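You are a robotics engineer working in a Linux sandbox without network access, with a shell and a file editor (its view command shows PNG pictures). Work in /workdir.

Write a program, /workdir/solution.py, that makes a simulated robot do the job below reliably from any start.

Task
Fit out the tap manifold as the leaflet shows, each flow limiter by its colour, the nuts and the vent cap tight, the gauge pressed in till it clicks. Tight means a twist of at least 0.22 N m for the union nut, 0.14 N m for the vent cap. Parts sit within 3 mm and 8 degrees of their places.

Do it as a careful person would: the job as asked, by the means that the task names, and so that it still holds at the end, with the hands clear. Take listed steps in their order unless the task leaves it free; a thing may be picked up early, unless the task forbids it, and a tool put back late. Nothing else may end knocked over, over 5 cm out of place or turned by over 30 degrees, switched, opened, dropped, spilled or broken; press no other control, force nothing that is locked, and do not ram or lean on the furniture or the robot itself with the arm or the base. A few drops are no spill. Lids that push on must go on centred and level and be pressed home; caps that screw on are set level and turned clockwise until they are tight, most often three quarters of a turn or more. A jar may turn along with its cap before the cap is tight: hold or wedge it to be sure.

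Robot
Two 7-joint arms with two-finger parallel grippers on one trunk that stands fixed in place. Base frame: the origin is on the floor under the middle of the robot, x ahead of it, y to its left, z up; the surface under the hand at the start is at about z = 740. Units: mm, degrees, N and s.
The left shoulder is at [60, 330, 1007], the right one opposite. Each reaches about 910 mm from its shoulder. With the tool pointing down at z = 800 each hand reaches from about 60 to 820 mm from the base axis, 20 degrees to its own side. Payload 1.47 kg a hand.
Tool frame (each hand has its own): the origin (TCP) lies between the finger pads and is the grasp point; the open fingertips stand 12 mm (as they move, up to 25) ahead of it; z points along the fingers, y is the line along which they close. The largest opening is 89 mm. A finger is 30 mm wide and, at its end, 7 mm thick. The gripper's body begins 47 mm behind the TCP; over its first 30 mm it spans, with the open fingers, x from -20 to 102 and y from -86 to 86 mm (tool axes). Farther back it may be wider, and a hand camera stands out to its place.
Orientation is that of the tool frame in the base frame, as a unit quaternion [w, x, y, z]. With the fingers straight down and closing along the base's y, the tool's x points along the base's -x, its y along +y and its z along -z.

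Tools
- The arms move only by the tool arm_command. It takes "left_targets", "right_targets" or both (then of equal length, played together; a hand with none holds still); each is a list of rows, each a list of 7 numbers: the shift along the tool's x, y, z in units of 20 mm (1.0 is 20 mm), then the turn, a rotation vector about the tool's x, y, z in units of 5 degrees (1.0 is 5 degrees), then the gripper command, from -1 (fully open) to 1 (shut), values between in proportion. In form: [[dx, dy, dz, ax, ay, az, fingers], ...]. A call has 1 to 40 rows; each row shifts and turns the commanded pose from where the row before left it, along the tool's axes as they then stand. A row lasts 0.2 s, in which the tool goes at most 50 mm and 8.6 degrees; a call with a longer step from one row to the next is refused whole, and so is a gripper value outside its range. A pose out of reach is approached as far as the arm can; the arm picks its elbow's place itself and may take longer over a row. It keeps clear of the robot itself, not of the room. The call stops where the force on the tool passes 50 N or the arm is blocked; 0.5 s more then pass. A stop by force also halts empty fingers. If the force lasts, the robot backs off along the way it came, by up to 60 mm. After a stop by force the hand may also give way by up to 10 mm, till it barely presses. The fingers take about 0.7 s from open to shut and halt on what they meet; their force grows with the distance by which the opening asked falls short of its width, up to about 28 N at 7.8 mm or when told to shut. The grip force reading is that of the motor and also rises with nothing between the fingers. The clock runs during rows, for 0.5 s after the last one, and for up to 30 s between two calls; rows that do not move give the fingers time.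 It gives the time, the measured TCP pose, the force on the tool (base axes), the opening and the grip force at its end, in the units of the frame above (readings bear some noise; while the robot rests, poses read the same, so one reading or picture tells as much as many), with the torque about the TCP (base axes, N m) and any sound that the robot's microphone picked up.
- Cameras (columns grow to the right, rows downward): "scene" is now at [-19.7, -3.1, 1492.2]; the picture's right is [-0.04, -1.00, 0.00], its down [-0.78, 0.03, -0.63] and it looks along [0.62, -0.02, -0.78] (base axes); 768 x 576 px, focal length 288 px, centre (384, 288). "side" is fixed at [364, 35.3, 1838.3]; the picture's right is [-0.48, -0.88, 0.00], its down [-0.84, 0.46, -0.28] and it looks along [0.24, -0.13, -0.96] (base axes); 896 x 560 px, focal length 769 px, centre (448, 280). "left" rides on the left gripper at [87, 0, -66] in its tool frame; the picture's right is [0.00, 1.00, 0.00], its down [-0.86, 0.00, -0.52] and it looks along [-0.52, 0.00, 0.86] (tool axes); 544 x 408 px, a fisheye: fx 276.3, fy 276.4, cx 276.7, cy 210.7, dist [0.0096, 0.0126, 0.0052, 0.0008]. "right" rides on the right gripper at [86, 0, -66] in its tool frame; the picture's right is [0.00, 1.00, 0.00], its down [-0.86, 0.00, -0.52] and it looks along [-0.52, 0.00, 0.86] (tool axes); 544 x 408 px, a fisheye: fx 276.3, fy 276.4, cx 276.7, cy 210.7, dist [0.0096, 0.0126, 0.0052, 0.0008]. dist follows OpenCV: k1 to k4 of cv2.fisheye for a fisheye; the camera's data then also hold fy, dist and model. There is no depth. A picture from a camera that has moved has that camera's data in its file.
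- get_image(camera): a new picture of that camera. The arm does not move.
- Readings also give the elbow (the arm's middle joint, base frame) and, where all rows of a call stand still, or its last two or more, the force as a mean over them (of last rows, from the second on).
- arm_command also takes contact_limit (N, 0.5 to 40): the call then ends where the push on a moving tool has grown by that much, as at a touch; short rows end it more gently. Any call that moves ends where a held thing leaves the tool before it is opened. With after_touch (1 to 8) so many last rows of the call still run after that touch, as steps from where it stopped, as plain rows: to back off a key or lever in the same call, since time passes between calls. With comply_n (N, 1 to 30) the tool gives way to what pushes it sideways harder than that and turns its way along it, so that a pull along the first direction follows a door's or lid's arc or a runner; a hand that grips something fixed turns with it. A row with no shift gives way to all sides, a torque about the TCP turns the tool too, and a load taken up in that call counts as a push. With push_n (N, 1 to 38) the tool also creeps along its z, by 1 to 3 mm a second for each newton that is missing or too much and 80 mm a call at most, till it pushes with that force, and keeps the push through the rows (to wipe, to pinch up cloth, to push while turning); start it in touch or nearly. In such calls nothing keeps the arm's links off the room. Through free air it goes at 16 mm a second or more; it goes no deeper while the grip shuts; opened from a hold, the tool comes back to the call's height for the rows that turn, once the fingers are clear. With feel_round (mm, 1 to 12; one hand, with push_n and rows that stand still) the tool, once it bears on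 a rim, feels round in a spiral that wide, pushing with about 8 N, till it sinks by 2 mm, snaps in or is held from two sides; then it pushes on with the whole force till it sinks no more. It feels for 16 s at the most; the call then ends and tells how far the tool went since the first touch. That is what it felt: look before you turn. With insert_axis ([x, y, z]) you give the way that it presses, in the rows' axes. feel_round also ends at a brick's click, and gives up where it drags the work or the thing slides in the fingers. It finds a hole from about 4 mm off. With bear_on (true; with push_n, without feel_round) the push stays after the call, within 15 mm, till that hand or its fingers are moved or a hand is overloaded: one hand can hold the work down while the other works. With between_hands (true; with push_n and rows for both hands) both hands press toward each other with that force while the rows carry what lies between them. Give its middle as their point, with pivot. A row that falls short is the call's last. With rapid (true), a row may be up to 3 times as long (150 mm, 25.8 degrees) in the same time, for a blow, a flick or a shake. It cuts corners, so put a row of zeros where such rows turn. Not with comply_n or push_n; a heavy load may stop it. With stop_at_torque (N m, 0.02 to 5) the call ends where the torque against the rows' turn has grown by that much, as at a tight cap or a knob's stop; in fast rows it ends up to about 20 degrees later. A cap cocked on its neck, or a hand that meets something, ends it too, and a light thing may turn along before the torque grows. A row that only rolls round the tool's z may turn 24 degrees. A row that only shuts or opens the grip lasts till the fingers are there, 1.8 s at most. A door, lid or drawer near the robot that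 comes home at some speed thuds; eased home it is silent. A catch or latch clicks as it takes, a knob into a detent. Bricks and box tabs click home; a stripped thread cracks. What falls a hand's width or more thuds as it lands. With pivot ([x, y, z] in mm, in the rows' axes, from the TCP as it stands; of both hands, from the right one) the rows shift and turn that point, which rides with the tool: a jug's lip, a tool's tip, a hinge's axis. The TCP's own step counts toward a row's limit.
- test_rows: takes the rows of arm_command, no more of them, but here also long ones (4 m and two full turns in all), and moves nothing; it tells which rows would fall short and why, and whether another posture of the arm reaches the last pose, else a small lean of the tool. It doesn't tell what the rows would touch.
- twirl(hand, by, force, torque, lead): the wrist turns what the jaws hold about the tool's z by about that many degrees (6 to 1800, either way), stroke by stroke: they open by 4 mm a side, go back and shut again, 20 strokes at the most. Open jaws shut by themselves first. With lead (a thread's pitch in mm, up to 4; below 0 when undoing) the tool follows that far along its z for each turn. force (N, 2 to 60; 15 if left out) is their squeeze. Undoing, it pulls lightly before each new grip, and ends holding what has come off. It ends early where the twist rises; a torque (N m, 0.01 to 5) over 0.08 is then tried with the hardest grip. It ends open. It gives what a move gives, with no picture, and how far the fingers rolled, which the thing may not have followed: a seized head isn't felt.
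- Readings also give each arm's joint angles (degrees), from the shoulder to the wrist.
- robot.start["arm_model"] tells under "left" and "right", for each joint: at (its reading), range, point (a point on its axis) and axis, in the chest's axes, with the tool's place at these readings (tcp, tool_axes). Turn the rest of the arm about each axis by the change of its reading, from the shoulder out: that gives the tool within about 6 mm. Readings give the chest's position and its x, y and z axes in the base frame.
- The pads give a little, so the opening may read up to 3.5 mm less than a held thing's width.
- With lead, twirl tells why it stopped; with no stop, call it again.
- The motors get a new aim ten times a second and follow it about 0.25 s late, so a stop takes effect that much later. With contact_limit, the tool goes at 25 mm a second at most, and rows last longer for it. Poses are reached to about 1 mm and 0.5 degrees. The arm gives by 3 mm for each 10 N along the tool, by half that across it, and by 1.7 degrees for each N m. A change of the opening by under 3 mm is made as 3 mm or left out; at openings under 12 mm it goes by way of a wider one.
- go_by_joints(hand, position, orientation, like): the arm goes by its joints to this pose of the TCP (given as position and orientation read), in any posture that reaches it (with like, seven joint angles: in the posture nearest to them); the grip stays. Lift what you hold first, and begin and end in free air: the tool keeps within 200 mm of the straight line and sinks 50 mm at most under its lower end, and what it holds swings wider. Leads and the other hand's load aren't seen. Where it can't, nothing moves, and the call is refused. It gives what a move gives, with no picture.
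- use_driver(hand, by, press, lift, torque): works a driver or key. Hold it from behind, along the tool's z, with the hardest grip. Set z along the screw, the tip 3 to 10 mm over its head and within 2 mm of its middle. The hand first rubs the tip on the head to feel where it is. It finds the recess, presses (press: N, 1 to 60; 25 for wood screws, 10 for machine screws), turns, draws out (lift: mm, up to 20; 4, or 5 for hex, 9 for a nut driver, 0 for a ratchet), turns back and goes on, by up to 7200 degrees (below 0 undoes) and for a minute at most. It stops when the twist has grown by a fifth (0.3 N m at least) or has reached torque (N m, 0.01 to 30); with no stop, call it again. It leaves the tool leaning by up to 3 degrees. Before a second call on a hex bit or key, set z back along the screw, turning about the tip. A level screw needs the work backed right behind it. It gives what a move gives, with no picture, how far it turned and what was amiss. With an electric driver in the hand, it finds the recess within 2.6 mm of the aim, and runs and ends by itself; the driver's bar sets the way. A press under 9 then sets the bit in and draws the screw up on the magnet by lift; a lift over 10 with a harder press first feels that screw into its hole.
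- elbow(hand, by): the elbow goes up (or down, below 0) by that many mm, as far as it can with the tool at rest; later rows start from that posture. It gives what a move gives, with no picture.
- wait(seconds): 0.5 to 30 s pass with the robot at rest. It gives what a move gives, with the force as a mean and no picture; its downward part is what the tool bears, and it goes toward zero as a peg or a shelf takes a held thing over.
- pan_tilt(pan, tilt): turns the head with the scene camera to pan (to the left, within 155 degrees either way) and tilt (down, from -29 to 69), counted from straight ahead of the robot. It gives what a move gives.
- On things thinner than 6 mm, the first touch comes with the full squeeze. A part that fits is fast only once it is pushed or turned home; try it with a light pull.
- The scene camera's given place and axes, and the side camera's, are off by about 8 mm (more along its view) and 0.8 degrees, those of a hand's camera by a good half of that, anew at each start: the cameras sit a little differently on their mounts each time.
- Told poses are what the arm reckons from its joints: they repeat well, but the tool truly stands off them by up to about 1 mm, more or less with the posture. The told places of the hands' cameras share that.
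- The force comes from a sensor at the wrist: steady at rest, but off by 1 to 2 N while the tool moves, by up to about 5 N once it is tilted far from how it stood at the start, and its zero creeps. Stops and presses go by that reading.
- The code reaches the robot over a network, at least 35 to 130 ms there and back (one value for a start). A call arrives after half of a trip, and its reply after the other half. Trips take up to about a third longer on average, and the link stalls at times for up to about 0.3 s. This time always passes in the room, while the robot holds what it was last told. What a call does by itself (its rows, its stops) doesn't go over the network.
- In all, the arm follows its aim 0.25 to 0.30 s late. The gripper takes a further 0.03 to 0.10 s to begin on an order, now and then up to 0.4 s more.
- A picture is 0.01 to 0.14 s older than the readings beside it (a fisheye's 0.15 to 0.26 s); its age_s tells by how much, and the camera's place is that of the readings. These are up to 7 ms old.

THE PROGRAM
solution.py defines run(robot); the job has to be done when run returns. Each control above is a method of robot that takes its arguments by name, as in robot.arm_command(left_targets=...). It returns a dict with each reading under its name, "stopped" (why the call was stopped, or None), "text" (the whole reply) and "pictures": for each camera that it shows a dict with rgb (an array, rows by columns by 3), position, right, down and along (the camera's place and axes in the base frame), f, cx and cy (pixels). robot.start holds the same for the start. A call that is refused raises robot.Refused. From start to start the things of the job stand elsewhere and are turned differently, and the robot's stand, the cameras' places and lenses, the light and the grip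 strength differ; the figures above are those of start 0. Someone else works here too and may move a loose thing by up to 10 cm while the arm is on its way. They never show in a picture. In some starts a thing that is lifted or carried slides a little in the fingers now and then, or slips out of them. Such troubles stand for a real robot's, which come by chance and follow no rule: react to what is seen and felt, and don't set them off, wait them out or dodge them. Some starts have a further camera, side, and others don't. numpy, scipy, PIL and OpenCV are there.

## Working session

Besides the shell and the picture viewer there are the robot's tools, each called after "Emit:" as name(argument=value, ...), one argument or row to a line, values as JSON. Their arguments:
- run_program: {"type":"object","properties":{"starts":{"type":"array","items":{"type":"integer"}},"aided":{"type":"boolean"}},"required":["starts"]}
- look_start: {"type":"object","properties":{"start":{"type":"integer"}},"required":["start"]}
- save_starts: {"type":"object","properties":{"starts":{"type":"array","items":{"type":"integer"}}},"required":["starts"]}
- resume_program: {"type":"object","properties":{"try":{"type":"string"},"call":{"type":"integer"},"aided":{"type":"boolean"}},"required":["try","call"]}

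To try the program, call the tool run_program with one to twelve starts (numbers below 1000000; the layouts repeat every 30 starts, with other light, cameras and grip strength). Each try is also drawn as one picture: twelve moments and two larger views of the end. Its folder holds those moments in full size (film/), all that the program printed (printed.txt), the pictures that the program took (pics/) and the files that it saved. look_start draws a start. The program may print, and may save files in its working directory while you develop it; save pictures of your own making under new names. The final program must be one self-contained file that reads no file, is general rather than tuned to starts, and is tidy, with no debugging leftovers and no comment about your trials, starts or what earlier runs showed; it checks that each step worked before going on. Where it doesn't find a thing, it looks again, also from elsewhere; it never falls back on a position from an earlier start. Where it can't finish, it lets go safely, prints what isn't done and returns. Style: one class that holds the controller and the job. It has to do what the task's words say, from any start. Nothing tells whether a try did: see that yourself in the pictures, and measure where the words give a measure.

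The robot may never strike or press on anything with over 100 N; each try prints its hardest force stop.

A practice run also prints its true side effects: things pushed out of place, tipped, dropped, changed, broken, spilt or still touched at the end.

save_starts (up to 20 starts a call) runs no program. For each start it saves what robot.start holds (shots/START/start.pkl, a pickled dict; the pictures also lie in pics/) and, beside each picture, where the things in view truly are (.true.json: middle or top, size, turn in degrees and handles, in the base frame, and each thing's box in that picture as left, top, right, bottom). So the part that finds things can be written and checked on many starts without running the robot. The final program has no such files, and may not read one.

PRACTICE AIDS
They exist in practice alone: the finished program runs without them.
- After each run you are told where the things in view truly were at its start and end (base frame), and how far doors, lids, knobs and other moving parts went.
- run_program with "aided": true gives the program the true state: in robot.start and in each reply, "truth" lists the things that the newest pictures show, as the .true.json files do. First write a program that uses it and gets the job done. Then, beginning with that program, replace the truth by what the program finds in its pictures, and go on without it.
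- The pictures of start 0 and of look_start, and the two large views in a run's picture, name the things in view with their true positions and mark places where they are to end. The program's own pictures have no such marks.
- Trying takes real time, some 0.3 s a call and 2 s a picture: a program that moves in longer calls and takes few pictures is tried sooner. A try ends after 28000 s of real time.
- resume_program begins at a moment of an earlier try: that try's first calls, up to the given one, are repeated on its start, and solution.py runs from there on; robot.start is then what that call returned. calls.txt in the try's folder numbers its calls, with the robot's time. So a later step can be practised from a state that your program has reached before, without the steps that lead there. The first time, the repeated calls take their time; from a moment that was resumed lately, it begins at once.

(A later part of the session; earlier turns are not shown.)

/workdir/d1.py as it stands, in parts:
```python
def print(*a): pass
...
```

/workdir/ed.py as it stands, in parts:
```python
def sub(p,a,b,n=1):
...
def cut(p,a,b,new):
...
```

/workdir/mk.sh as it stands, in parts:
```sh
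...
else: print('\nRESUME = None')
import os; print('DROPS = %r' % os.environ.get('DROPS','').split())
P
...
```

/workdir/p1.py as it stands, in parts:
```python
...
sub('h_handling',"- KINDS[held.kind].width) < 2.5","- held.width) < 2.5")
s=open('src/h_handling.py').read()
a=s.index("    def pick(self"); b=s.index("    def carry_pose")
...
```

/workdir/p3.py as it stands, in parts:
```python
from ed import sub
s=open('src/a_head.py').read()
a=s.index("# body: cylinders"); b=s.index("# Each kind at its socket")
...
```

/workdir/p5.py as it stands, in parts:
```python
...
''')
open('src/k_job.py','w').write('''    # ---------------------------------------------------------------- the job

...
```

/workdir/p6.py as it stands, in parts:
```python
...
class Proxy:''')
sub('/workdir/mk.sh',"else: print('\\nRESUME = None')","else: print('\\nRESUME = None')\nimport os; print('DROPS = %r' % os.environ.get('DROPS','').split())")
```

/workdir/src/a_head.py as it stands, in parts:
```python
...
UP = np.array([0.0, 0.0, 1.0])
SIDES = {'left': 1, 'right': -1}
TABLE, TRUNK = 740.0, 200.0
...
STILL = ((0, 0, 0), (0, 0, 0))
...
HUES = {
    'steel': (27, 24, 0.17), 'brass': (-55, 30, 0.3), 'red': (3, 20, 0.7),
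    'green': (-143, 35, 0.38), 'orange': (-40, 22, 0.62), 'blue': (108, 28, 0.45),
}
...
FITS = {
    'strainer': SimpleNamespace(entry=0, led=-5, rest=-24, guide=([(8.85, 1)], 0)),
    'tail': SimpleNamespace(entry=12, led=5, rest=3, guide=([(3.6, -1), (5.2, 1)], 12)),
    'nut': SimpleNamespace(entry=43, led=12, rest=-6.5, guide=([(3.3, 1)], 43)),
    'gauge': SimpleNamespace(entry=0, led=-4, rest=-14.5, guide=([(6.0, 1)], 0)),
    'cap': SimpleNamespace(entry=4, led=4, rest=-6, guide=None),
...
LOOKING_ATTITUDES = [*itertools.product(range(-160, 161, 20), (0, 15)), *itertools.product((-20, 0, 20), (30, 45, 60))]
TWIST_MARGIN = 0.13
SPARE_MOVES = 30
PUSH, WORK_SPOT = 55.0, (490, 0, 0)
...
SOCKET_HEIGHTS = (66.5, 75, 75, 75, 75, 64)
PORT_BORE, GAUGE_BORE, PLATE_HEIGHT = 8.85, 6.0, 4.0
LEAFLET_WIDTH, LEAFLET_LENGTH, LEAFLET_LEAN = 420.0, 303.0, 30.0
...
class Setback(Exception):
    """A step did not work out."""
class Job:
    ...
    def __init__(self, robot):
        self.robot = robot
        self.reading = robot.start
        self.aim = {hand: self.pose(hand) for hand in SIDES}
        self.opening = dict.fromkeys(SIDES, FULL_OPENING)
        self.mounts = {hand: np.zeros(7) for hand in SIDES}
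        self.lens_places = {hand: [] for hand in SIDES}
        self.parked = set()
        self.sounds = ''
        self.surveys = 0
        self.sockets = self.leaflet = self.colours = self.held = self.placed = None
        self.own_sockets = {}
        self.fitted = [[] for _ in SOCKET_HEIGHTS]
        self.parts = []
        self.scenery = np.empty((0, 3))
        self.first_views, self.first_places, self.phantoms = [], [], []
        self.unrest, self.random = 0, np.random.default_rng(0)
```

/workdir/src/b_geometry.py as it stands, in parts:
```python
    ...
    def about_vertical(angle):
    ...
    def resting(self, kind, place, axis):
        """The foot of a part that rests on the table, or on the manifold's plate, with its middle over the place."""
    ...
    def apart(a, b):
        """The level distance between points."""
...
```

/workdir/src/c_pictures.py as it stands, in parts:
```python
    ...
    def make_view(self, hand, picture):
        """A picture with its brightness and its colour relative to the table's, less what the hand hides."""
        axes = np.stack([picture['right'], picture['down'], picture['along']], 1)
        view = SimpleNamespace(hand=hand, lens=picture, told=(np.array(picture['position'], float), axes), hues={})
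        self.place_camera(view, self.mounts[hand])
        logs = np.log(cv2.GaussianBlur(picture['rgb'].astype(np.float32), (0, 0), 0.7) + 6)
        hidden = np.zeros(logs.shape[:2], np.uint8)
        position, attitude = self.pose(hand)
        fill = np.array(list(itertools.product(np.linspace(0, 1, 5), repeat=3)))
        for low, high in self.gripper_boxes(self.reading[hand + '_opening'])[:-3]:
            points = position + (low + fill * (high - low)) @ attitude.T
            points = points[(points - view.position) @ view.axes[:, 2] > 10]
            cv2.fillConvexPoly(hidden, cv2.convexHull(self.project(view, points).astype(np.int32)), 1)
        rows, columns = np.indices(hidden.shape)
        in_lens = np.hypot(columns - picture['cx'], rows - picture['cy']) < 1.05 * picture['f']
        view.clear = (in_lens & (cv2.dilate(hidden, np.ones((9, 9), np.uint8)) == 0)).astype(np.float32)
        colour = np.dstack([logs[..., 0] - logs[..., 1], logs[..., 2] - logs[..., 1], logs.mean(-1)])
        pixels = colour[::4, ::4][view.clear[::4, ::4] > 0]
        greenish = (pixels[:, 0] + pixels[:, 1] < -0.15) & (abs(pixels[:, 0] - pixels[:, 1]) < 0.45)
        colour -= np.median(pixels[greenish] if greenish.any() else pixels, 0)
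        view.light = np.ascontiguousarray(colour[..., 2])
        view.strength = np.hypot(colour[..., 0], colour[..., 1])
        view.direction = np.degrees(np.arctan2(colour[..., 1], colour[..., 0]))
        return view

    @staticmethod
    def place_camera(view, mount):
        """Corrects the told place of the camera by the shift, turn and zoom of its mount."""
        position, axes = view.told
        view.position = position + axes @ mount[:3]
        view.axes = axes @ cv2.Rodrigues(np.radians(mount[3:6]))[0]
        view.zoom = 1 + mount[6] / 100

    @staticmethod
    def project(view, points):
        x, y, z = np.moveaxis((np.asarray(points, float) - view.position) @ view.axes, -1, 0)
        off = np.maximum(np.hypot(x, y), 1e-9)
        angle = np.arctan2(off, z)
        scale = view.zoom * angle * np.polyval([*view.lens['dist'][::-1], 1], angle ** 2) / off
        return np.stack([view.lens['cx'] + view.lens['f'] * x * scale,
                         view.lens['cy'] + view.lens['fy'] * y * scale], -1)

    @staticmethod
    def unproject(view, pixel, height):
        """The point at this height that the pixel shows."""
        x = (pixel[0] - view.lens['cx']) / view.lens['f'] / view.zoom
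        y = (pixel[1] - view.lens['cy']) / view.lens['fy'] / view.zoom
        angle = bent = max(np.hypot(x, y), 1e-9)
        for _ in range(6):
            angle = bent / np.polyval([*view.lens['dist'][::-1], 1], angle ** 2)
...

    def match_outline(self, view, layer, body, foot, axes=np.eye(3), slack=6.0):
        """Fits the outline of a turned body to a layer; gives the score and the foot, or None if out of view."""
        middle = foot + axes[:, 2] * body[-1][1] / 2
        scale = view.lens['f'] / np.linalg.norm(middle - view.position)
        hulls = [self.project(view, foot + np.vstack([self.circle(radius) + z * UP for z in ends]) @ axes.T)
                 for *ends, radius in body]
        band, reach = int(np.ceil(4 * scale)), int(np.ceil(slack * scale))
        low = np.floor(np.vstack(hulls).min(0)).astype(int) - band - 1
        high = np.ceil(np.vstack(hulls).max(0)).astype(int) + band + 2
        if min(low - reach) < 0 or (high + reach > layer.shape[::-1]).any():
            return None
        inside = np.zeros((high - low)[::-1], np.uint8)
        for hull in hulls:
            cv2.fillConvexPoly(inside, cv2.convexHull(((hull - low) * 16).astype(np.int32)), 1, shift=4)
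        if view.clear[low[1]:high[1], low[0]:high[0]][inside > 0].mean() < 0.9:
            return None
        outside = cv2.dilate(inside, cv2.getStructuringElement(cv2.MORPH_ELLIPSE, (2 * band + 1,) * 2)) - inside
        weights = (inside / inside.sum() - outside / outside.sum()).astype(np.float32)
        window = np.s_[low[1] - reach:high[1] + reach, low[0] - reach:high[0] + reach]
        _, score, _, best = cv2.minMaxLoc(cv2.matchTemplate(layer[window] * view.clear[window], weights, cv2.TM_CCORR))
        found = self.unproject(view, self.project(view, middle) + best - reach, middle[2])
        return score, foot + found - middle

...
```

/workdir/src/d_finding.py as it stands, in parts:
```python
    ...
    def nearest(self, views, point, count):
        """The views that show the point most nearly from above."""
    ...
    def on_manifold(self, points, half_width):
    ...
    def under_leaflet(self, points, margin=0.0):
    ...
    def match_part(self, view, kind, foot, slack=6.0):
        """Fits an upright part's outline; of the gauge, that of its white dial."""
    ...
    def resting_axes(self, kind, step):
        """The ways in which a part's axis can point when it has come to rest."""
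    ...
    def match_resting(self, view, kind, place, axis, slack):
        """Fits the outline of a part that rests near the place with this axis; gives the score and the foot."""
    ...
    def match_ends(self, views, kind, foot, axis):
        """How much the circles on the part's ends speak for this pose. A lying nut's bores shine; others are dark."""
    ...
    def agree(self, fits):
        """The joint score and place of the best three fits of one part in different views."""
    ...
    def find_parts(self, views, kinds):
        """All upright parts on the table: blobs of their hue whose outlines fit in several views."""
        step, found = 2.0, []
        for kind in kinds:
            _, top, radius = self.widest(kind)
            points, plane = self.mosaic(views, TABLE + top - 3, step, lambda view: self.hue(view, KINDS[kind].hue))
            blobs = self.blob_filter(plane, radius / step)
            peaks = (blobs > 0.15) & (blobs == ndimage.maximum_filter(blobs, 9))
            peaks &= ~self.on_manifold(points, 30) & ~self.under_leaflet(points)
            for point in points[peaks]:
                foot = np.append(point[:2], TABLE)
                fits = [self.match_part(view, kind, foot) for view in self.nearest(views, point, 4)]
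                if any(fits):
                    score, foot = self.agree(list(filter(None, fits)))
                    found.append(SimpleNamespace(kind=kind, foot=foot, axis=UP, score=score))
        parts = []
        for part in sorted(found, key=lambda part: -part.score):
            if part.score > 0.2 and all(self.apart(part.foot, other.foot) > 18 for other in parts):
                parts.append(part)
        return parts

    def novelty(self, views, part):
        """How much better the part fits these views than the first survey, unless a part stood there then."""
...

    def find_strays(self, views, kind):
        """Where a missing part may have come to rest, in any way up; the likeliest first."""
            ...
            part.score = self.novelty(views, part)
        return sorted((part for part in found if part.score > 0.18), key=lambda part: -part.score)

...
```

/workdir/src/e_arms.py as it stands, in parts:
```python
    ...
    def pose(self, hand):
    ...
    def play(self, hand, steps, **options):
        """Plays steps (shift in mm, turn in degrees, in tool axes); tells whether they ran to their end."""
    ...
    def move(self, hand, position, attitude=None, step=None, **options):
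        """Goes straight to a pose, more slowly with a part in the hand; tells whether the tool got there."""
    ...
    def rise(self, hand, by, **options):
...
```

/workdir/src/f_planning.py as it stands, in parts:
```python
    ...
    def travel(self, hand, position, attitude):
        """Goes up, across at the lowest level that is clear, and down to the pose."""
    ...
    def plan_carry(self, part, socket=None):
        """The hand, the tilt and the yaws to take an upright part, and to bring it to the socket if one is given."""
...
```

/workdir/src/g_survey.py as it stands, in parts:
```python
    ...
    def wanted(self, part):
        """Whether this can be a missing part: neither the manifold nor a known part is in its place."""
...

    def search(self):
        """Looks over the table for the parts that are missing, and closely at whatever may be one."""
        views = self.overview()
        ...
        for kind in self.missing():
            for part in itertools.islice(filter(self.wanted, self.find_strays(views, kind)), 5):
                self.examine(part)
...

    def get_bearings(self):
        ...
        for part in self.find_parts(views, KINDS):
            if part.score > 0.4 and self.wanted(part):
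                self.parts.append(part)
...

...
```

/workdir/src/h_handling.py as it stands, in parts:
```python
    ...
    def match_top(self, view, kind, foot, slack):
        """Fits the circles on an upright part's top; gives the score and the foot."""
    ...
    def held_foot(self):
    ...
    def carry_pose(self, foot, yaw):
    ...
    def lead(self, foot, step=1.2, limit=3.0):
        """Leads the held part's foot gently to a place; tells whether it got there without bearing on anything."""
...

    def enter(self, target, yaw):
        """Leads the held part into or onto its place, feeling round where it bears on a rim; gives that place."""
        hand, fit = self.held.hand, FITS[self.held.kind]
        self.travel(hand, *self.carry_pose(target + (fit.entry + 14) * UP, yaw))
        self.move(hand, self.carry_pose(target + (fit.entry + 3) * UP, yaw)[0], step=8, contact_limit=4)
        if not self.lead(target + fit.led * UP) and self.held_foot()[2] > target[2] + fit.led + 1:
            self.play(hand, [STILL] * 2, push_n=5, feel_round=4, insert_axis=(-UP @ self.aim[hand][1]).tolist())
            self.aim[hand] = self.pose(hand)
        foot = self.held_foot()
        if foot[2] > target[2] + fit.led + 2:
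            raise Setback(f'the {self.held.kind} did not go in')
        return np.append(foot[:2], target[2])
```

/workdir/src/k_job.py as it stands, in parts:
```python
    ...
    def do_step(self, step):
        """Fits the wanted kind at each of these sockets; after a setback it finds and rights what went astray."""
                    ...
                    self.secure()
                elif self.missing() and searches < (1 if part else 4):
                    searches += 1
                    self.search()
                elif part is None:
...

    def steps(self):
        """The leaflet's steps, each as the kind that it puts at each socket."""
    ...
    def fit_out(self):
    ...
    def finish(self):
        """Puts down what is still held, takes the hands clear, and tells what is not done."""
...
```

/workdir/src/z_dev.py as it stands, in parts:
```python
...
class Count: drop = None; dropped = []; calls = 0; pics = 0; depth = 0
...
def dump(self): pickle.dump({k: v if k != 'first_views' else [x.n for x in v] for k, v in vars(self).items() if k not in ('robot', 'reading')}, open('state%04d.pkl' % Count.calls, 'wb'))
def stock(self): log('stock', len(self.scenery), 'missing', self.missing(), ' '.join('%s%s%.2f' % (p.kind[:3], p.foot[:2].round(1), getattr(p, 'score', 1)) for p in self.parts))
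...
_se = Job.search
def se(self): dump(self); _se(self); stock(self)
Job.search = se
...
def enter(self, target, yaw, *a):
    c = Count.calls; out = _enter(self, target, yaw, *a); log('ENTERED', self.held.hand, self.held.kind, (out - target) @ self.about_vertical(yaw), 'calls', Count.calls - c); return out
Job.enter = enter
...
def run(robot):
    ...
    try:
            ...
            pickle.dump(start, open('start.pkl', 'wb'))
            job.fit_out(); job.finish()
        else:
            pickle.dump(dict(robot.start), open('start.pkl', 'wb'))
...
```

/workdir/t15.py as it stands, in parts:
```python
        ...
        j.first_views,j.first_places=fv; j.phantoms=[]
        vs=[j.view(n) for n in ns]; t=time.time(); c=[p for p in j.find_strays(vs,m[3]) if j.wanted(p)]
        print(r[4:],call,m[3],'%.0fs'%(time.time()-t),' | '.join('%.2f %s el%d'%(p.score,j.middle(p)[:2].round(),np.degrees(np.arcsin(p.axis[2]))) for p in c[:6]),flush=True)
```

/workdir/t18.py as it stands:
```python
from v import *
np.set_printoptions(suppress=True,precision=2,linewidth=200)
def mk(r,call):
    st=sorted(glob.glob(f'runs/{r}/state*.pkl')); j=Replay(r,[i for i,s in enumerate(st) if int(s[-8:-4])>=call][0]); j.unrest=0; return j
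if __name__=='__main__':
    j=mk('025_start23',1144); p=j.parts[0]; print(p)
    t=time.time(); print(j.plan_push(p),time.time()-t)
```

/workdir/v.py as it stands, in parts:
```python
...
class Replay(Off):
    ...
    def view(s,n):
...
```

View /workdir/tmp/s.png

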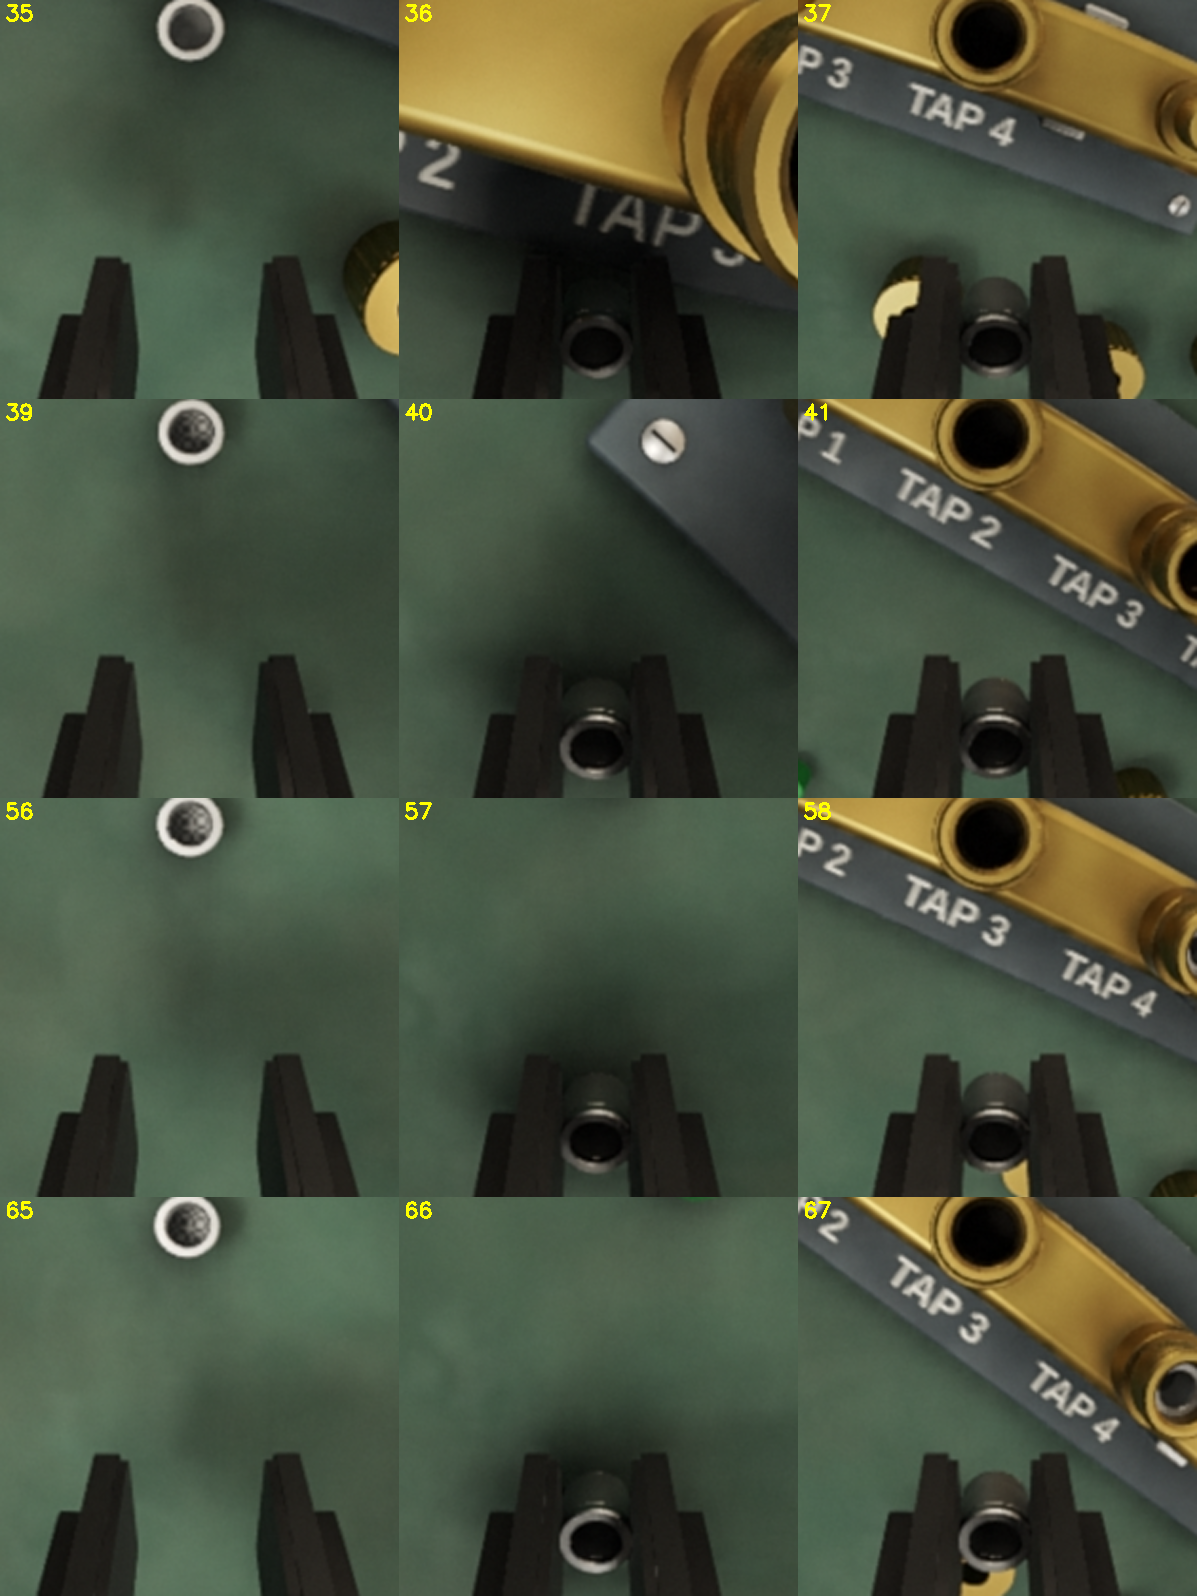

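```bash
cd /workdir; cat ed.py; cat > e10.py <<'E'
from ed import *
sub('a_head.py',"PORT_BORE, GAUGE_BORE, PLATE_HEIGHT = 8.85, 6.0, 4.0","PORT_BORE, GAUGE_BORE, PLATE_HEIGHT = 8.85, 6.0, 7.0")
sub('a_head.py',"TWIST_MARGIN = 0.13\n","ENTRY_OFFSETS = ((0, 0, 0), (-0.8, 0, 0), (0, 0.8, 0), (0.8, 0, 0), (0, -0.8, 0))\nLEAST_NOVELTY = (0.18, 0.12, 0.08, 0.05)\nTWIST_MARGIN = 0.13\n")
sub('a_head.py',"        self.lens_places =","        self.drift = {hand: np.array([-0.6, 0, 0]) for hand in SIDES}\n        self.lens_places =")
sub('c_pictures.py',"axes), hues={})","axes), hue=None)")
sub('c_pictures.py',"== 0)).astype(np.float32)","== 0)).astype(np.uint8)")
sub('c_pictures.py',"view.strength = np.hypot(colour[..., 0], colour[..., 1])\n        view.direction = np.degrees(np.arctan2(colour[..., 1], colour[..., 0]))","view.chroma = colour[..., :2].astype(np.float16)")
cut('c_pictures.py',"    @staticmethod\n    def hue(view, name):","    def match_outline",'''    @staticmethod
    def hue(view, name):
        """How far each pixel is of this hue, from 0 to 1; 'any' is all that differs from the table."""
        if view.hue != name:
            red, blue = np.moveaxis(view.chroma, -1, 0).astype(np.float32)
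            strength, direction = np.hypot(red, blue), np.degrees(np.arctan2(blue, red))

            def share(hue):
                middle, spread, full = HUES[hue]
                off = abs((direction - middle + 180) % 360 - 180) / spread
                return np.clip((strength / full - 0.3) / 0.7, 0, 1) * np.clip(2.5 - 2 * off, 0, 1)

            if name == 'any':
                layer = np.maximum((strength - 0.07) / 0.08, (view.light - 0.3) / 0.2)
            elif name == 'grey and brass':
                layer = np.maximum(np.minimum(share('steel'), (0.65 - strength) / 0.15), share('brass'))
            elif name == 'white':
                layer = np.minimum(share('steel'), view.light / 0.2 + 0.25)
            else:
                layer = share(name)
            view.hue, view.layer = name, np.clip(layer, 0, 1).astype(np.float32)
        return view.layer

''')
sub('d_finding.py',"peaks &= ~self.on_manifold(points, 30) & ~self.under_leaflet(points)","peaks &= ~self.on_manifold(points, 20) & ~self.under_leaflet(points)")
sub('d_finding.py',"                foot = np.append(point[:2], TABLE)\n","                foot = self.resting(kind, point, UP)\n")
cut('d_finding.py',"    def novelty(","    def find_strays",'''    def likeness(self, views, part):
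        """How well the part's outline and the circles on its ends fit the views that are nearest to it."""
        middle = self.middle(part)
        near = self.nearest(views, middle, 3)
        if not near:
            return 0
        score, foot = self.agree([self.match_resting(view, part.kind, middle, part.axis, 5) for view in near])
        return max(score, 0) + 0.15 * max(self.match_ends(near, part.kind, foot, part.axis), 0)

    def novelty(self, views, part):
        """How much better the part fits these views than the first survey, unless a part stood there then."""
        vacant = all(self.apart(place, self.middle(part)) > 30 for place in self.first_places)
        return self.likeness(views, part) - self.likeness(self.first_views if vacant else [], part)

''')
sub('d_finding.py',"def find_strays(self, views, kind):","def find_strays(self, views, kind, least):")
sub('d_finding.py',"if part.score > 0.18), key","if part.score > least), key")
sub('g_survey.py',"    def search(self):\n        \"\"\"Looks over the table for the parts that are missing, and closely at whatever may be one.\"\"\"","    def search(self, least):\n        \"\"\"Looks over the table for the parts that are missing, and closely at what has at least this novelty.\"\"\"")
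sub('g_survey.py',"self.find_strays(views, kind))","self.find_strays(views, kind, least))")
sub('g_survey.py',"if part.score > 0.4 and self.wanted(part):","if part.score > 0.4 and self.wanted(part) and not self.on_manifold(part.foot, 46):")
sub('k_job.py',"searches < (1 if part else 4):\n                    searches += 1\n                    self.search()","searches < (1 if part else len(LEAST_NOVELTY)):\n                    searches += 1\n                    self.search(LEAST_NOVELTY[searches - 1])")
cut('h_handling.py',"    def enter(","\0",'''    def enter(self, target, yaw):
        """Leads the held part into or onto its place, feeling round where it bears on a rim; gives that place."""
        hand, fit, turn = self.held.hand, FITS[self.held.kind], self.about_vertical(yaw)
        target = target + turn @ self.drift[hand]
        self.travel(hand, *self.carry_pose(target + (fit.entry + 14) * UP, yaw))
        for offset in ENTRY_OFFSETS:
            aim = target + turn @ offset
            self.move(hand, self.carry_pose(aim + (fit.entry + 3) * UP, yaw)[0], step=8, contact_limit=4)
            if not self.lead(aim + fit.led * UP) and self.held_foot()[2] > target[2] + fit.led + 1:
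                self.play(hand, [STILL] * 2, push_n=5, feel_round=4, insert_axis=(-UP @ self.aim[hand][1]).tolist())
                self.aim[hand] = self.pose(hand)
                aim = self.held_foot()
            foot = self.held_foot()
            if foot[2] < target[2] + fit.led + 2:
                self.drift[hand] += np.clip(0.4 * (aim - target) @ turn, -0.5, 0.5) * [1, 1, 0]
                return np.append(foot[:2], target[2])
            self.rise(hand, max(target[2] + fit.entry + 3 - foot[2], 3), step=3)
        raise Setback(f'the {self.held.kind} did not go in')

''')
sub('z_dev.py',"def se(self): dump(self); _se(self); stock(self)","def se(self, *a): dump(self); _se(self, *a); stock(self)")
sub('z_dev.py',"'calls', Count.calls - c)","'calls', Count.calls - c, 'drift', self.drift[self.held.hand])")
E
tail -c 300 src/h_handling.py | cat -A | tail -4
```

```text
def sub(p,a,b,n=1):
    p='/workdir/src/'+p+'.py' if '/' not in p else p
    s=open(p).read(); assert s.count(a)>=1,('missing',p,a); assert n==0 or s.count(a)==n,('count',s.count(a),a)
    open(p,'w').write(s.replace(a,b))
def cut(p,a,b,new):
    p='/workdir/src/'+p+'.py'; s=open(p).read(); i=s.index(a); k=s.index(b,i) if b else len(s); open(p,'w').write(s[:i]+new+s[k:])
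        if foot[2] > target[2] + fit.led + 2:$
            raise Setback(f'the {self.held.kind} did not go in')$
        return np.append(foot[:2], target[2])$
$
```

```bash
cd /workdir; sed -i "s/'\([a-z]_[a-z]*\)\.py'/'\1'/g; s/\"\\\\0\"/None/" e10.py; python e10.py && sed -i 's/j.find_strays(vs,m\[3\])/j.find_strays(vs,m[3],0.05)/' t15.py && (/usr/bin/time -v python t15.py 027_start61 2>&1 | egrep "start|Maximum res|Elapsed"; ) ; (timeout 400 python t15.py 024 > tmp/a.txt & timeout 400 python t15.py 025 > tmp/b.txt; wait); cat tmp/a.txt tmp/b.txt
```

```text
start10 327 blue 1s 0.91 [423.  72.] el90 | 0.91 [423.  72.] el90
start10 602 nut 2s 
start10 719 nut 2s 
start10 1021 nut 2s 0.82 [ 664. -112.] el0 | 0.77 [ 664. -112.] el90 | 0.76 [525. -78.] el90 | 0.76 [525. -78.] el90 | 0.23 [959. 453.] el0
start10 1185 nut 2s 
start10 1295 nut 2s 
start10 1460 nut 2s 1.02 [471.  -1.] el90 | 1.01 [472.  -0.] el90 | 0.50 [519. -84.] el90 | 0.50 [519. -84.] el90 | 0.23 [959. 453.] el0
start14 559 nut 2s 0.09 [623. 491.] el90 | 0.09 [564. 522.] el90 | 0.09 [625. 488.] el0 | 0.05 [697. 274.] el0
start16 574 nut 2s 0.12 [565. 518.] el90 | 0.10 [627. 490.] el0 | 0.08 [618. 521.] el90
start16 811 nut 2s 0.11 [566. 514.] el90
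start16 891 nut 2s 0.11 [645. 483.] el0 | 0.05 [713. 540.] el90
start16 973 nut 2s 0.12 [619. 529.] el90 | 0.11 [627. 489.] el0 | 0.11 [619. 586.] el0 | 0.10 [565. 516.] el90 | 0.09 [710. 268.] el0 | 0.09 [631. 274.] el0
start17 171 strainer 4s 0.63 [583. 170.] el90 | 0.62 [583. 170.] el90 | 0.22 [690. 570.] el0 | 0.18 [681. 570.] el0 | 0.16 [644. 570.] el0 | 0.15 [636. 368.] el90
start18 335 tail 3s 0.80 [721. 330.] el90 | 0.77 [721. 330.] el90 | 0.12 [649. 515.] el-14
start18 877 gauge 4s 0.62 [768. 290.] el0 | 0.11 [639. 514.] el33 | 0.11 [830. 210.] el33
start18 981 gauge 4s 0.57 [765. 292.] el0
start18 1315 cap 1s 0.75 [ 773. -224.] el90 | 0.74 [ 774. -223.] el90
start19 237 orange 2s 0.90 [585.  26.] el90 | 0.90 [585.  26.] el90
start19 446 tail 3s 0.83 [807.  68.] el90 | 0.81 [807.  69.] el90 | 0.10 [561. 588.] el-14 | 0.09 [723. 294.] el-14
start19 732 nut 2s 0.81 [ 607. -233.] el0 | 0.72 [ 607. -232.] el90
start19 840 nut 2s 0.81 [ 673. -256.] el90 | 0.81 [ 673. -256.] el90
start19 1260 cap 1s 0.74 [ 749. -173.] el90 | 0.72 [ 749. -173.] el90
start19 1345 cap 1s 0.78 [ 654. -166.] el90 | 0.78 [ 655. -165.] el90
start20 290 orange 2s 0.69 [497. -65.] el90 | 0.68 [497. -66.] el90 | 0.12 [416. 412.] el0
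start20 447 tail 3s 0.64 [599. 100.] el90 | 0.63 [599.  99.] el90 | 0.18 [850. 583.] el-14 | 0.11 [639. 468.] el-90
start20 816 nut 2s 1.11 [ 531. -124.] el90 | 1.11 [ 531. -124.] el90
start20 1082 gauge 4s 0.12 [636. 562.] el0 | 0.10 [646. 562.] el90 | 0.10 [695. 336.] el0 | 0.05 [711. 339.] el90
start20 1190 gauge 4s 0.23 [709. 313.] el90 | 0.15 [369. 408.] el0 | 0.11 [682. 337.] el33 | 0.05 [678. 564.] el0
start21 193 strainer 6s 0.66 [694. 196.] el90 | 0.62 [694. 197.] el90 | 0.34 [ 246. -184.] el0 | 0.34 [ 247. -187.] el0 | 0.28 [244. 341.] el0 | 0.23 [246. 186.] el90
start21 302 strainer 5s 0.69 [695. 197.] el90 | 0.68 [694. 196.] el90 | 0.12 [684. 414.] el0 | 0.08 [703. 156.] el90 | 0.06 [ 706. -135.] el0 | 0.06 [702. 155.] el90
start21 388 strainer 5s 0.67 [695. 197.] el90 | 0.64 [695. 197.] el90 | 0.32 [ 246. -185.] el0 | 0.28 [244. 340.] el0 | 0.11 [610. 442.] el0 | 0.06 [ 707. -132.] el0
start21 576 green 1s 0.75 [ 613. -263.] el0 | 0.66 [ 613. -264.] el90 | 0.08 [609. 517.] el0
start21 775 tail 4s 0.59 [675.  95.] el90 | 0.55 [675.  96.] el90
start21 1405 gauge 7s 0.74 [825. 149.] el-90 | 0.32 [249. 254.] el33 | 0.22 [365. 311.] el0 | 0.17 [ 254. -250.] el0 | 0.14 [253. 385.] el90 | 0.13 [244. 389.] el90
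start21 1626 gauge 6s 1.03 [634. 107.] el90 | 1.03 [635. 108.] el90 | 0.10 [699. 482.] el33 | 0.06 [ 250. -110.] el90 | 0.05 [ 253. -235.] el90 | 0.05 [253. 236.] el90
start21 1778 cap 1s 0.74 [ 769. -315.] el90 | 0.72 [ 770. -315.] el90
start22 198 strainer 4s 0.68 [610. 110.] el90 | 0.66 [609. 110.] el90 | 0.13 [667. 570.] el0 | 0.12 [573. 400.] el90 | 0.10 [662. 571.] el0 | 0.10 [666. 570.] el0
start22 355 strainer 4s 0.70 [383. -16.] el90 | 0.69 [382. -16.] el90 | 0.09 [747. 369.] el0 | 0.08 [661. 579.] el0 | 0.07 [682. 175.] el90 | 0.07 [716. 104.] el90
start22 609 tail 3s 0.56 [467.  48.] el-14 | 0.41 [460.  42.] el90 | 0.17 [476.  53.] el90 | 0.13 [855. 429.] el90 | 0.10 [686. 178.] el90
start22 795 tail 3s 0.75 [ 499. -228.] el90 | 0.74 [ 498. -228.] el90 | 0.20 [849. 585.] el-14 | 0.13 [659. 567.] el-14 | 0.09 [672. 568.] el-14 | 0.06 [856. 491.] el90
start22 1323 cap 1s 0.83 [ 690. -469.] el90 | 0.80 [ 690. -471.] el90
start23 321 tail 3s 0.42 [581.  24.] el90 | 0.41 [581.  25.] el90 | 0.26 [573.   6.] el90 | 0.16 [559. 463.] el-14 | 0.13 [567. 442.] el90 | 0.11 [675. 569.] el-14
start23 541 tail 3s 0.81 [621. -31.] el90 | 0.80 [622. -30.] el90 | 0.15 [567. 444.] el90 | 0.11 [637. 370.] el-90 | 0.11 [562. 454.] el-14 | 0.10 [675. 567.] el-14
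start23 1047 cap 1s 0.44 [ 837. -204.] el90 | 0.39 [ 836. -207.] el0
start24 273 orange 2s 0.97 [ 431. -306.] el90 | 0.96 [ 431. -306.] el90 | 0.34 [637. 368.] el0 | 0.12 [644. 592.] el0 | 0.06 [684. 588.] el90
start24 433 tail 4s 0.72 [761. -13.] el90 | 0.68 [761. -11.] el90 | 0.18 [565. 504.] el-14 | 0.17 [564. 509.] el-14 | 0.10 [682. 302.] el90 | 0.08 [698. 301.] el-14
start24 995 cap 1s 0.71 [ 740. -322.] el90 | 0.70 [ 740. -322.] el90
start25 204 strainer 3s 0.67 [461. 149.] el90 | 0.67 [461. 149.] el90 | 0.23 [885. 583.] el0 | 0.12 [720. 205.] el90 | 0.09 [681. 303.] el90 | 0.08 [720. 204.] el0
start25 438 tail 3s 0.83 [ 588. -122.] el90 | 0.82 [ 588. -122.] el90 | 0.19 [852. 588.] el-14 | 0.17 [561. 510.] el-14 | 0.13 [570. 502.] el90 | 0.12 [567. 504.] el-14
start25 976 gauge 4s 0.80 [600. 131.] el-90
```

```bash
cd /workdir; echo 'import resource; print("max MB",resource.getrusage(0).ru_maxrss/1024)' >> t15.py; python t15.py 027_start61 2>&1 | tail; cat > t21.py <<'E'
from t18 import *
j=mk('027_start61',535); j.random=np.random.default_rng(0)
p=SimpleNamespace(kind='tail',foot=np.array([657.5,-101,747.]),axis=UP); j.parts.append(p)
print(j.plan_carry(p,3)); print(j.plan_carry(p))
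for n in (78,79):
    v=j.view(n); print(sorted([(round(j.match_resting(v,'tail',j.middle(p),ax,15)[0],2),int(np.degrees(np.arcsin(ax[2])))) for ax in j.resting_axes('tail',10)])[::-1][:5], j.match_part(v,'tail',p.foot,12), j.match_top(v,'tail',p.foot,3))
E
python t21.py
```

```text
start61 360 tail 3s 0.23 [657. -99.] el90 | 0.22 [ 657. -100.] el90 | 0.06 [558. 504.] el-14
start61 459 tail 3s 0.20 [656. -97.] el90 | 0.20 [657. -99.] el90 | 0.17 [566. 505.] el-14 | 0.16 [561. 512.] el-14 | 0.13 [715. 125.] el90 | 0.05 [676. 527.] el-90
start61 535 tail 3s 0.22 [ 658. -101.] el90 | 0.21 [ 658. -100.] el90
start61 609 tail 3s 0.20 [ 657. -100.] el90 | 0.17 [566. 507.] el-14 | 0.16 [ 658. -100.] el90
start61 683 tail 3s 0.23 [657. -99.] el90 | 0.21 [656. -97.] el90 | 0.16 [561. 511.] el-14 | 0.09 [553. 494.] el90
max MB 378.49609375
namespace(cost=np.float64(10.545298493187792), hand='left', tilt=15, yaw=np.float64(12.191071648786306), goal_yaw=np.float64(-29.361519552162626))
namespace(cost=np.float64(10.545298489167823), hand='left', tilt=15, yaw=np.float64(12.191071648786306), goal_yaw=None)
[(0.66, 90), (0.6, -14), (0.55, -90), (0.53, -14), (0.51, -14)] (0.6369916200637817, array([ 656.7 , -101.31,  747.  ])) (0.8791553378105164, array([ 657.26, -100.98,  747.  ]))
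[(0.69, 90), (0.64, -14), (0.6, -14), (0.59, -90), (0.56, -14)] (0.6580609083175659, array([ 656.63, -101.36,  747.  ])) (0.8061859011650085, array([ 657.46, -100.64,  747.  ]))
```

```bash
cd /workdir; python - <<'E'
from ed import *
sub('z_dev',"            job.fit_out(); job.finish()\n","            for step in job.steps()[:UNTIL]: job.do_step(step)\n            job.finish()\n")
sub('/workdir/mk.sh',"import os; print(","import os; print('UNTIL = %s' % os.environ.get('UNTIL',6)); print(")
E
UNTIL=3 ./mk.sh 027_start61 535
```

```text
1673 solution.py
```

Emit:
resume_program(
  try="027_start61",
  call=535,
)

```text
start 61: the program ran to its end; ended at 1630 s after 593 calls; force stops 0; side effects: none; picture: runs/029_start61/film.png
truly, at the start (base frame, mm): mesh strainer middle [603.0, 45.0, 750.0], turned -102.0 degrees; green flow limiter middle [457.0, -143.0, 748.0], turned 142.0 degrees; hose tail middle [614.0, 374.0, 760.0], turned -94.0 degrees; mesh strainer middle [781.0, 414.0, 750.0], turned -51.0 degrees; orange flow limiter middle [631.0, -372.0, 748.0], turned -50.0 degrees; hose tail middle [458.0, 355.0, 760.0], turned 39.0 degrees; mesh strainer middle [739.0, 232.0, 750.0], turned 13.0 degrees; blue flow limiter middle [454.0, -103.0, 748.0], turned 99.0 degrees; hose tail middle [571.0, 360.0, 760.0], turned -89.0 degrees; mesh strainer middle [553.0, 263.0, 750.0], turned -176.0 degrees; green flow limiter middle [513.0, -174.0, 748.0], turned -15.0 degrees; hose tail middle [524.0, 66.0, 760.0], turned 30.0 degrees; union nut middle [543.0, -45.0, 752.0], turned -174.0 degrees; union nut middle [583.0, -148.0, 752.0], turned 173.0 degrees; union nut middle [698.0, -279.0, 752.0], turned -18.0 degrees; union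 nut middle [570.0, -212.0, 752.0], turned -96.0 degrees
truly, at the end (base frame, mm): mesh strainer middle [686.0, -89.0, 801.0], turned -127.0 degrees; green flow limiter middle [686.0, 109.0, 819.0], turned 172.0 degrees; hose tail middle [687.0, 110.0, 838.0], turned -119.0 degrees; mesh strainer middle [686.0, 109.0, 801.0], turned -82.0 degrees; orange flow limiter middle [686.0, 43.0, 819.0], turned -17.0 degrees; hose tail middle [751.0, -100.0, 753.0], turned 98.0 degrees; mesh strainer middle [686.0, -23.0, 801.0], turned -50.0 degrees; blue flow limiter middle [686.0, -22.0, 819.0], turned 95.0 degrees; hose tail middle [686.0, 43.0, 838.0], turned -118.0 degrees; mesh strainer middle [686.0, 44.0, 801.0], turned 160.0 degrees; green flow limiter middle [753.0, -166.0, 748.0], turned 34.0 degrees; hose tail middle [657.0, -101.0, 768.0], turned 10.0 degrees; union nut middle [543.0, -45.0, 752.0], turned -174.0 degrees; union nut middle [583.0, -148.0, 752.0], turned 173.0 degrees; union nut middle [698.0, -279.0, 752.0], turned -18.0 degrees; union nut middle [570.0, -212.0, 752.0], turned -96.0 degrees
Setback: the fingers met something at the tail
Setback: the left hand did not get through
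Setback: the fingers met something at the tail
Setback: the fingers met something at the tail
Setback: the fingers met something at the tail
Setback: no hand gets at the tail
Setback: no hand gets at the tail
Setback: no hand gets at the tail
Setback: no hand gets at the tail
Setback: no hand gets at the tail
Setback: no hand gets at the tail
Setback: no hand gets at the tail
Setback: no hand gets at the tail
Setback: no hand gets at the tail
Setback: no hand gets at the tail
Setback: no hand gets at the tail
Setback: no hand gets at the tail
Setback: no hand gets at the tail
Setback: no hand gets at the tail
Setback: no hand gets at the tail
Setback: no hand gets at the tail
Setback: no hand gets at the tail
Setback: no hand gets at the tail
Setback: no hand gets at the tail
Setback: no hand gets at the tail
Setback: no hand gets at the tail
Setback: no hand gets at the tail
Setback: no hand gets at the tail
Setback: no hand gets at the tail
Setback: no hand gets at the tail
Setback: no hand gets at the tail
Setback: no hand gets at the tail
Setback: no hand gets at the tail
Not done: tail at tap 3, nut at tap 1, nut at tap 2, nut at tap 3, nut at tap 4, gauge at the gauge port, cap at the vent
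```

```bash
cd /workdir/runs/029_start61; grep -v "^#[0-9]* *find_strays" log.txt | cut -c1-230 | head -70
```

```text
#535 search 0.18
#535   overview
#609   examine {kind=tail foot=[ 657.7 -101.3  747. ] axis=[0. 0. 1.] score=0.49}
#627   EXAMINED tail v24-27 True [ 657.5 -100.9  767. ] az 0 el 90
#627 stock 4303 missing () gau[807.5 329.3]0.83 nut[543.7 -44.5]0.82 nut[ 699.2 -278.5]0.80 nut[ 570.9 -212.4]0.80 nut[ 582.9 -148.4]0.79 cap[ 789.  -255.4]0.77 tai[ 657.5 -100.9]0.49
#627 install {kind=tail foot=[ 657.5 -100.9  747. ] axis=[0. 0. 1.] score=0.49} 3
#627   plan_carry {kind=tail foot=[ 657.5 -100.9  747. ] axis=[0. 0. 1.] score=0.49} 3 -> {cost=10.84 hand=left tilt=15 yaw=12.20 goal_yaw=-29.36}
#627   pick {kind=tail foot=[ 657.5 -100.9  747. ] axis=[0. 0. 1.] score=0.49} {cost=10.84 hand=left tilt=15 yaw=12.20 goal_yaw=-29.36}
#629     unwind right
#634     match_top v28 tail [ 658.7 -101.2  747. ] 3 -> (0.83 [ 658.5 -100.5  747. ])
#634     confirm {kind=tail foot=[ 658.5 -100.5  747. ] axis=[0. 0. 1.] score=0.49} {cost=10.84 hand=left tilt=15 yaw=12.20 goal_yaw=-29.36} -> True
#634     grip left {kind=tail foot=[ 658.5 -100.5  747. ] axis=[0. 0. 1.] score=0.49} [ 657.2 -100.7  794. ] R 12 15
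#638       SETBACK grip the fingers met something at the tail
#638     SETBACK pick the fingers met something at the tail
#638   SETBACK install the fingers met something at the tail
#638 get_clear the fingers met something at the tail
#641 search 0.18
#641   overview
#717   examine {kind=tail foot=[ 657.6 -100.   747. ] axis=[0. 0. 1.] score=0.46}
#736   EXAMINED tail v53-56 True [ 657.3 -100.7  767. ] az 0 el 90
#736 stock 4555 missing () gau[807.5 329.3]0.83 nut[543.7 -44.5]0.82 nut[ 699.2 -278.5]0.80 nut[ 570.9 -212.4]0.80 nut[ 582.9 -148.4]0.79 cap[ 789.  -255.4]0.77 tai[ 657.3 -100.7]0.46
#736 install {kind=tail foot=[ 657.3 -100.7  747. ] axis=[0. 0. 1.] score=0.46} 3
#736   plan_carry {kind=tail foot=[ 657.3 -100.7  747. ] axis=[0. 0. 1.] score=0.46} 3 -> {cost=10.95 hand=left tilt=15 yaw=-11.80 goal_yaw=-29.36}
#736   pick {kind=tail foot=[ 657.3 -100.7  747. ] axis=[0. 0. 1.] score=0.46} {cost=10.95 hand=left tilt=15 yaw=-11.80 goal_yaw=-29.36}
#738     unwind right
#743     match_top v57 tail [ 657.8 -100.8  747. ] 3 -> (0.85 [ 658.2 -100.5  747. ])
#743     confirm {kind=tail foot=[ 658.2 -100.5  747. ] axis=[0. 0. 1.] score=0.46} {cost=10.95 hand=left tilt=15 yaw=-11.80 goal_yaw=-29.36} -> True
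#743     grip left {kind=tail foot=[ 658.2 -100.5  747. ] axis=[0. 0. 1.] score=0.46} [ 657.  -100.2  794. ] R 12 15
#746       move left [ 657.  -100.2  827. ] R -> False [ 658.2 -100.6  850.7] e[0. 0. 0.] F[-12.2, 11.9, 28.5] T[0.38, -0.2, 0.32] op26.1 
#746       SETBACK grip the left hand did not get through
#746     SETBACK pick the left hand did not get through
#746   SETBACK install the left hand did not get through
#746 get_clear the left hand did not get through
#749   move left [ 658.2 -100.6  910.7] -> False [ 654.  -101.8  839. ] e[0. 0. 0.] F[0.8, 1.5, 5.4] T[-0.08, 0.04, -0.03] op39.4 STOP the force on the tool changed by as much as was asked; the commanded 
#749 install {kind=tail foot=[ 658.2 -100.5  747. ] axis=[0. 0. 1.] score=0.46} 3
#749   plan_carry {kind=tail foot=[ 658.2 -100.5  747. ] axis=[0. 0. 1.] score=0.46} 3 -> {cost=13.32 hand=right tilt=15 yaw=20.99 goal_yaw=26.07}
#749   pick {kind=tail foot=[ 658.2 -100.5  747. ] axis=[0. 0. 1.] score=0.46} {cost=13.32 hand=right tilt=15 yaw=20.99 goal_yaw=26.07}
#755     match_top v58 tail [ 657.3 -101.5  747. ] 3 -> (0.85 [ 657.3 -100.8  747. ])
#755     confirm {kind=tail foot=[ 657.3 -100.8  747. ] axis=[0. 0. 1.] score=0.46} {cost=13.32 hand=right tilt=15 yaw=20.99 goal_yaw=26.07} -> True
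#755     grip right {kind=tail foot=[ 657.3 -100.8  747. ] axis=[0. 0. 1.] score=0.46} [ 656.1 -101.2  794. ] R 12 15
#759       SETBACK grip the fingers met something at the tail
#759     SETBACK pick the fingers met something at the tail
#759   SETBACK install the fingers met something at the tail
#759 get_clear the fingers met something at the tail
#762 search 0.18
#762   overview
#838   examine {kind=tail foot=[657.1 -97.5 747. ] axis=[0. 0. 1.] score=0.51}
#854   EXAMINED tail v83-86 True [ 656.6 -101.2  767. ] az 0 el 90
#854 stock 4008 missing () gau[807.5 329.3]0.83 nut[543.7 -44.5]0.82 nut[ 699.2 -278.5]0.80 nut[ 570.9 -212.4]0.80 nut[ 582.9 -148.4]0.79 cap[ 789.  -255.4]0.77 tai[ 656.6 -101.2]0.51
#854 install {kind=tail foot=[ 656.6 -101.2  747. ] axis=[0. 0. 1.] score=0.51} 3
#854   plan_carry {kind=tail foot=[ 656.6 -101.2  747. ] axis=[0. 0. 1.] score=0.51} 3 -> {cost=10.92 hand=left tilt=46 yaw=0.14 goal_yaw=-29.36}
#854   pick {kind=tail foot=[ 656.6 -101.2  747. ] axis=[0. 0. 1.] score=0.51} {cost=10.92 hand=left tilt=46 yaw=0.14 goal_yaw=-29.36}
#856     unwind right
#861     match_top v87 tail [ 658.3 -101.2  747. ] 3 -> (0.83 [ 658.6 -100.6  747. ])
#861     confirm {kind=tail foot=[ 658.6 -100.6  747. ] axis=[0. 0. 1.] score=0.51} {cost=10.92 hand=left tilt=46 yaw=0.14 goal_yaw=-29.36} -> True
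#861     grip left {kind=tail foot=[ 658.6 -100.6  747. ] axis=[0. 0. 1.] score=0.51} [ 645.1 -100.7  794.1] R 12 46
#865       SETBACK grip the fingers met something at the tail
#865     SETBACK pick the fingers met something at the tail
#865   SETBACK install the fingers met something at the tail
#865 get_clear the fingers met something at the tail
#868 search 0.18
#868   overview
#869     unwind left
#945   examine {kind=tail foot=[ 658.1 -101.8  747. ] axis=[0. 0. 1.] score=0.49}
#964   EXAMINED tail v112-115 True [ 657.2 -101.   767. ] az 0 el 90
#964 stock 4316 missing () gau[807.5 329.3]0.83 nut[543.7 -44.5]0.82 nut[ 699.2 -278.5]0.80 nut[ 570.9 -212.4]0.80 nut[ 582.9 -148.4]0.79 cap[ 789.  -255.4]0.77 tai[ 657.2 -101. ]0.49
#964 install {kind=tail foot=[ 657.2 -101.   747. ] axis=[0. 0. 1.] score=0.49} 3
#964   plan_carry {kind=tail foot=[ 657.2 -101.   747. ] axis=[0. 0. 1.] score=0.49} 3 -> {cost=13.07 hand=left tilt=46 yaw=0.18 goal_yaw=-29.36}
#964   pick {kind=tail foot=[ 657.2 -101.   747. ] axis=[0. 0. 1.] score=0.49} {cost=13.07 hand=left tilt=46 yaw=0.18 goal_yaw=-29.36}
#966     unwind right
```

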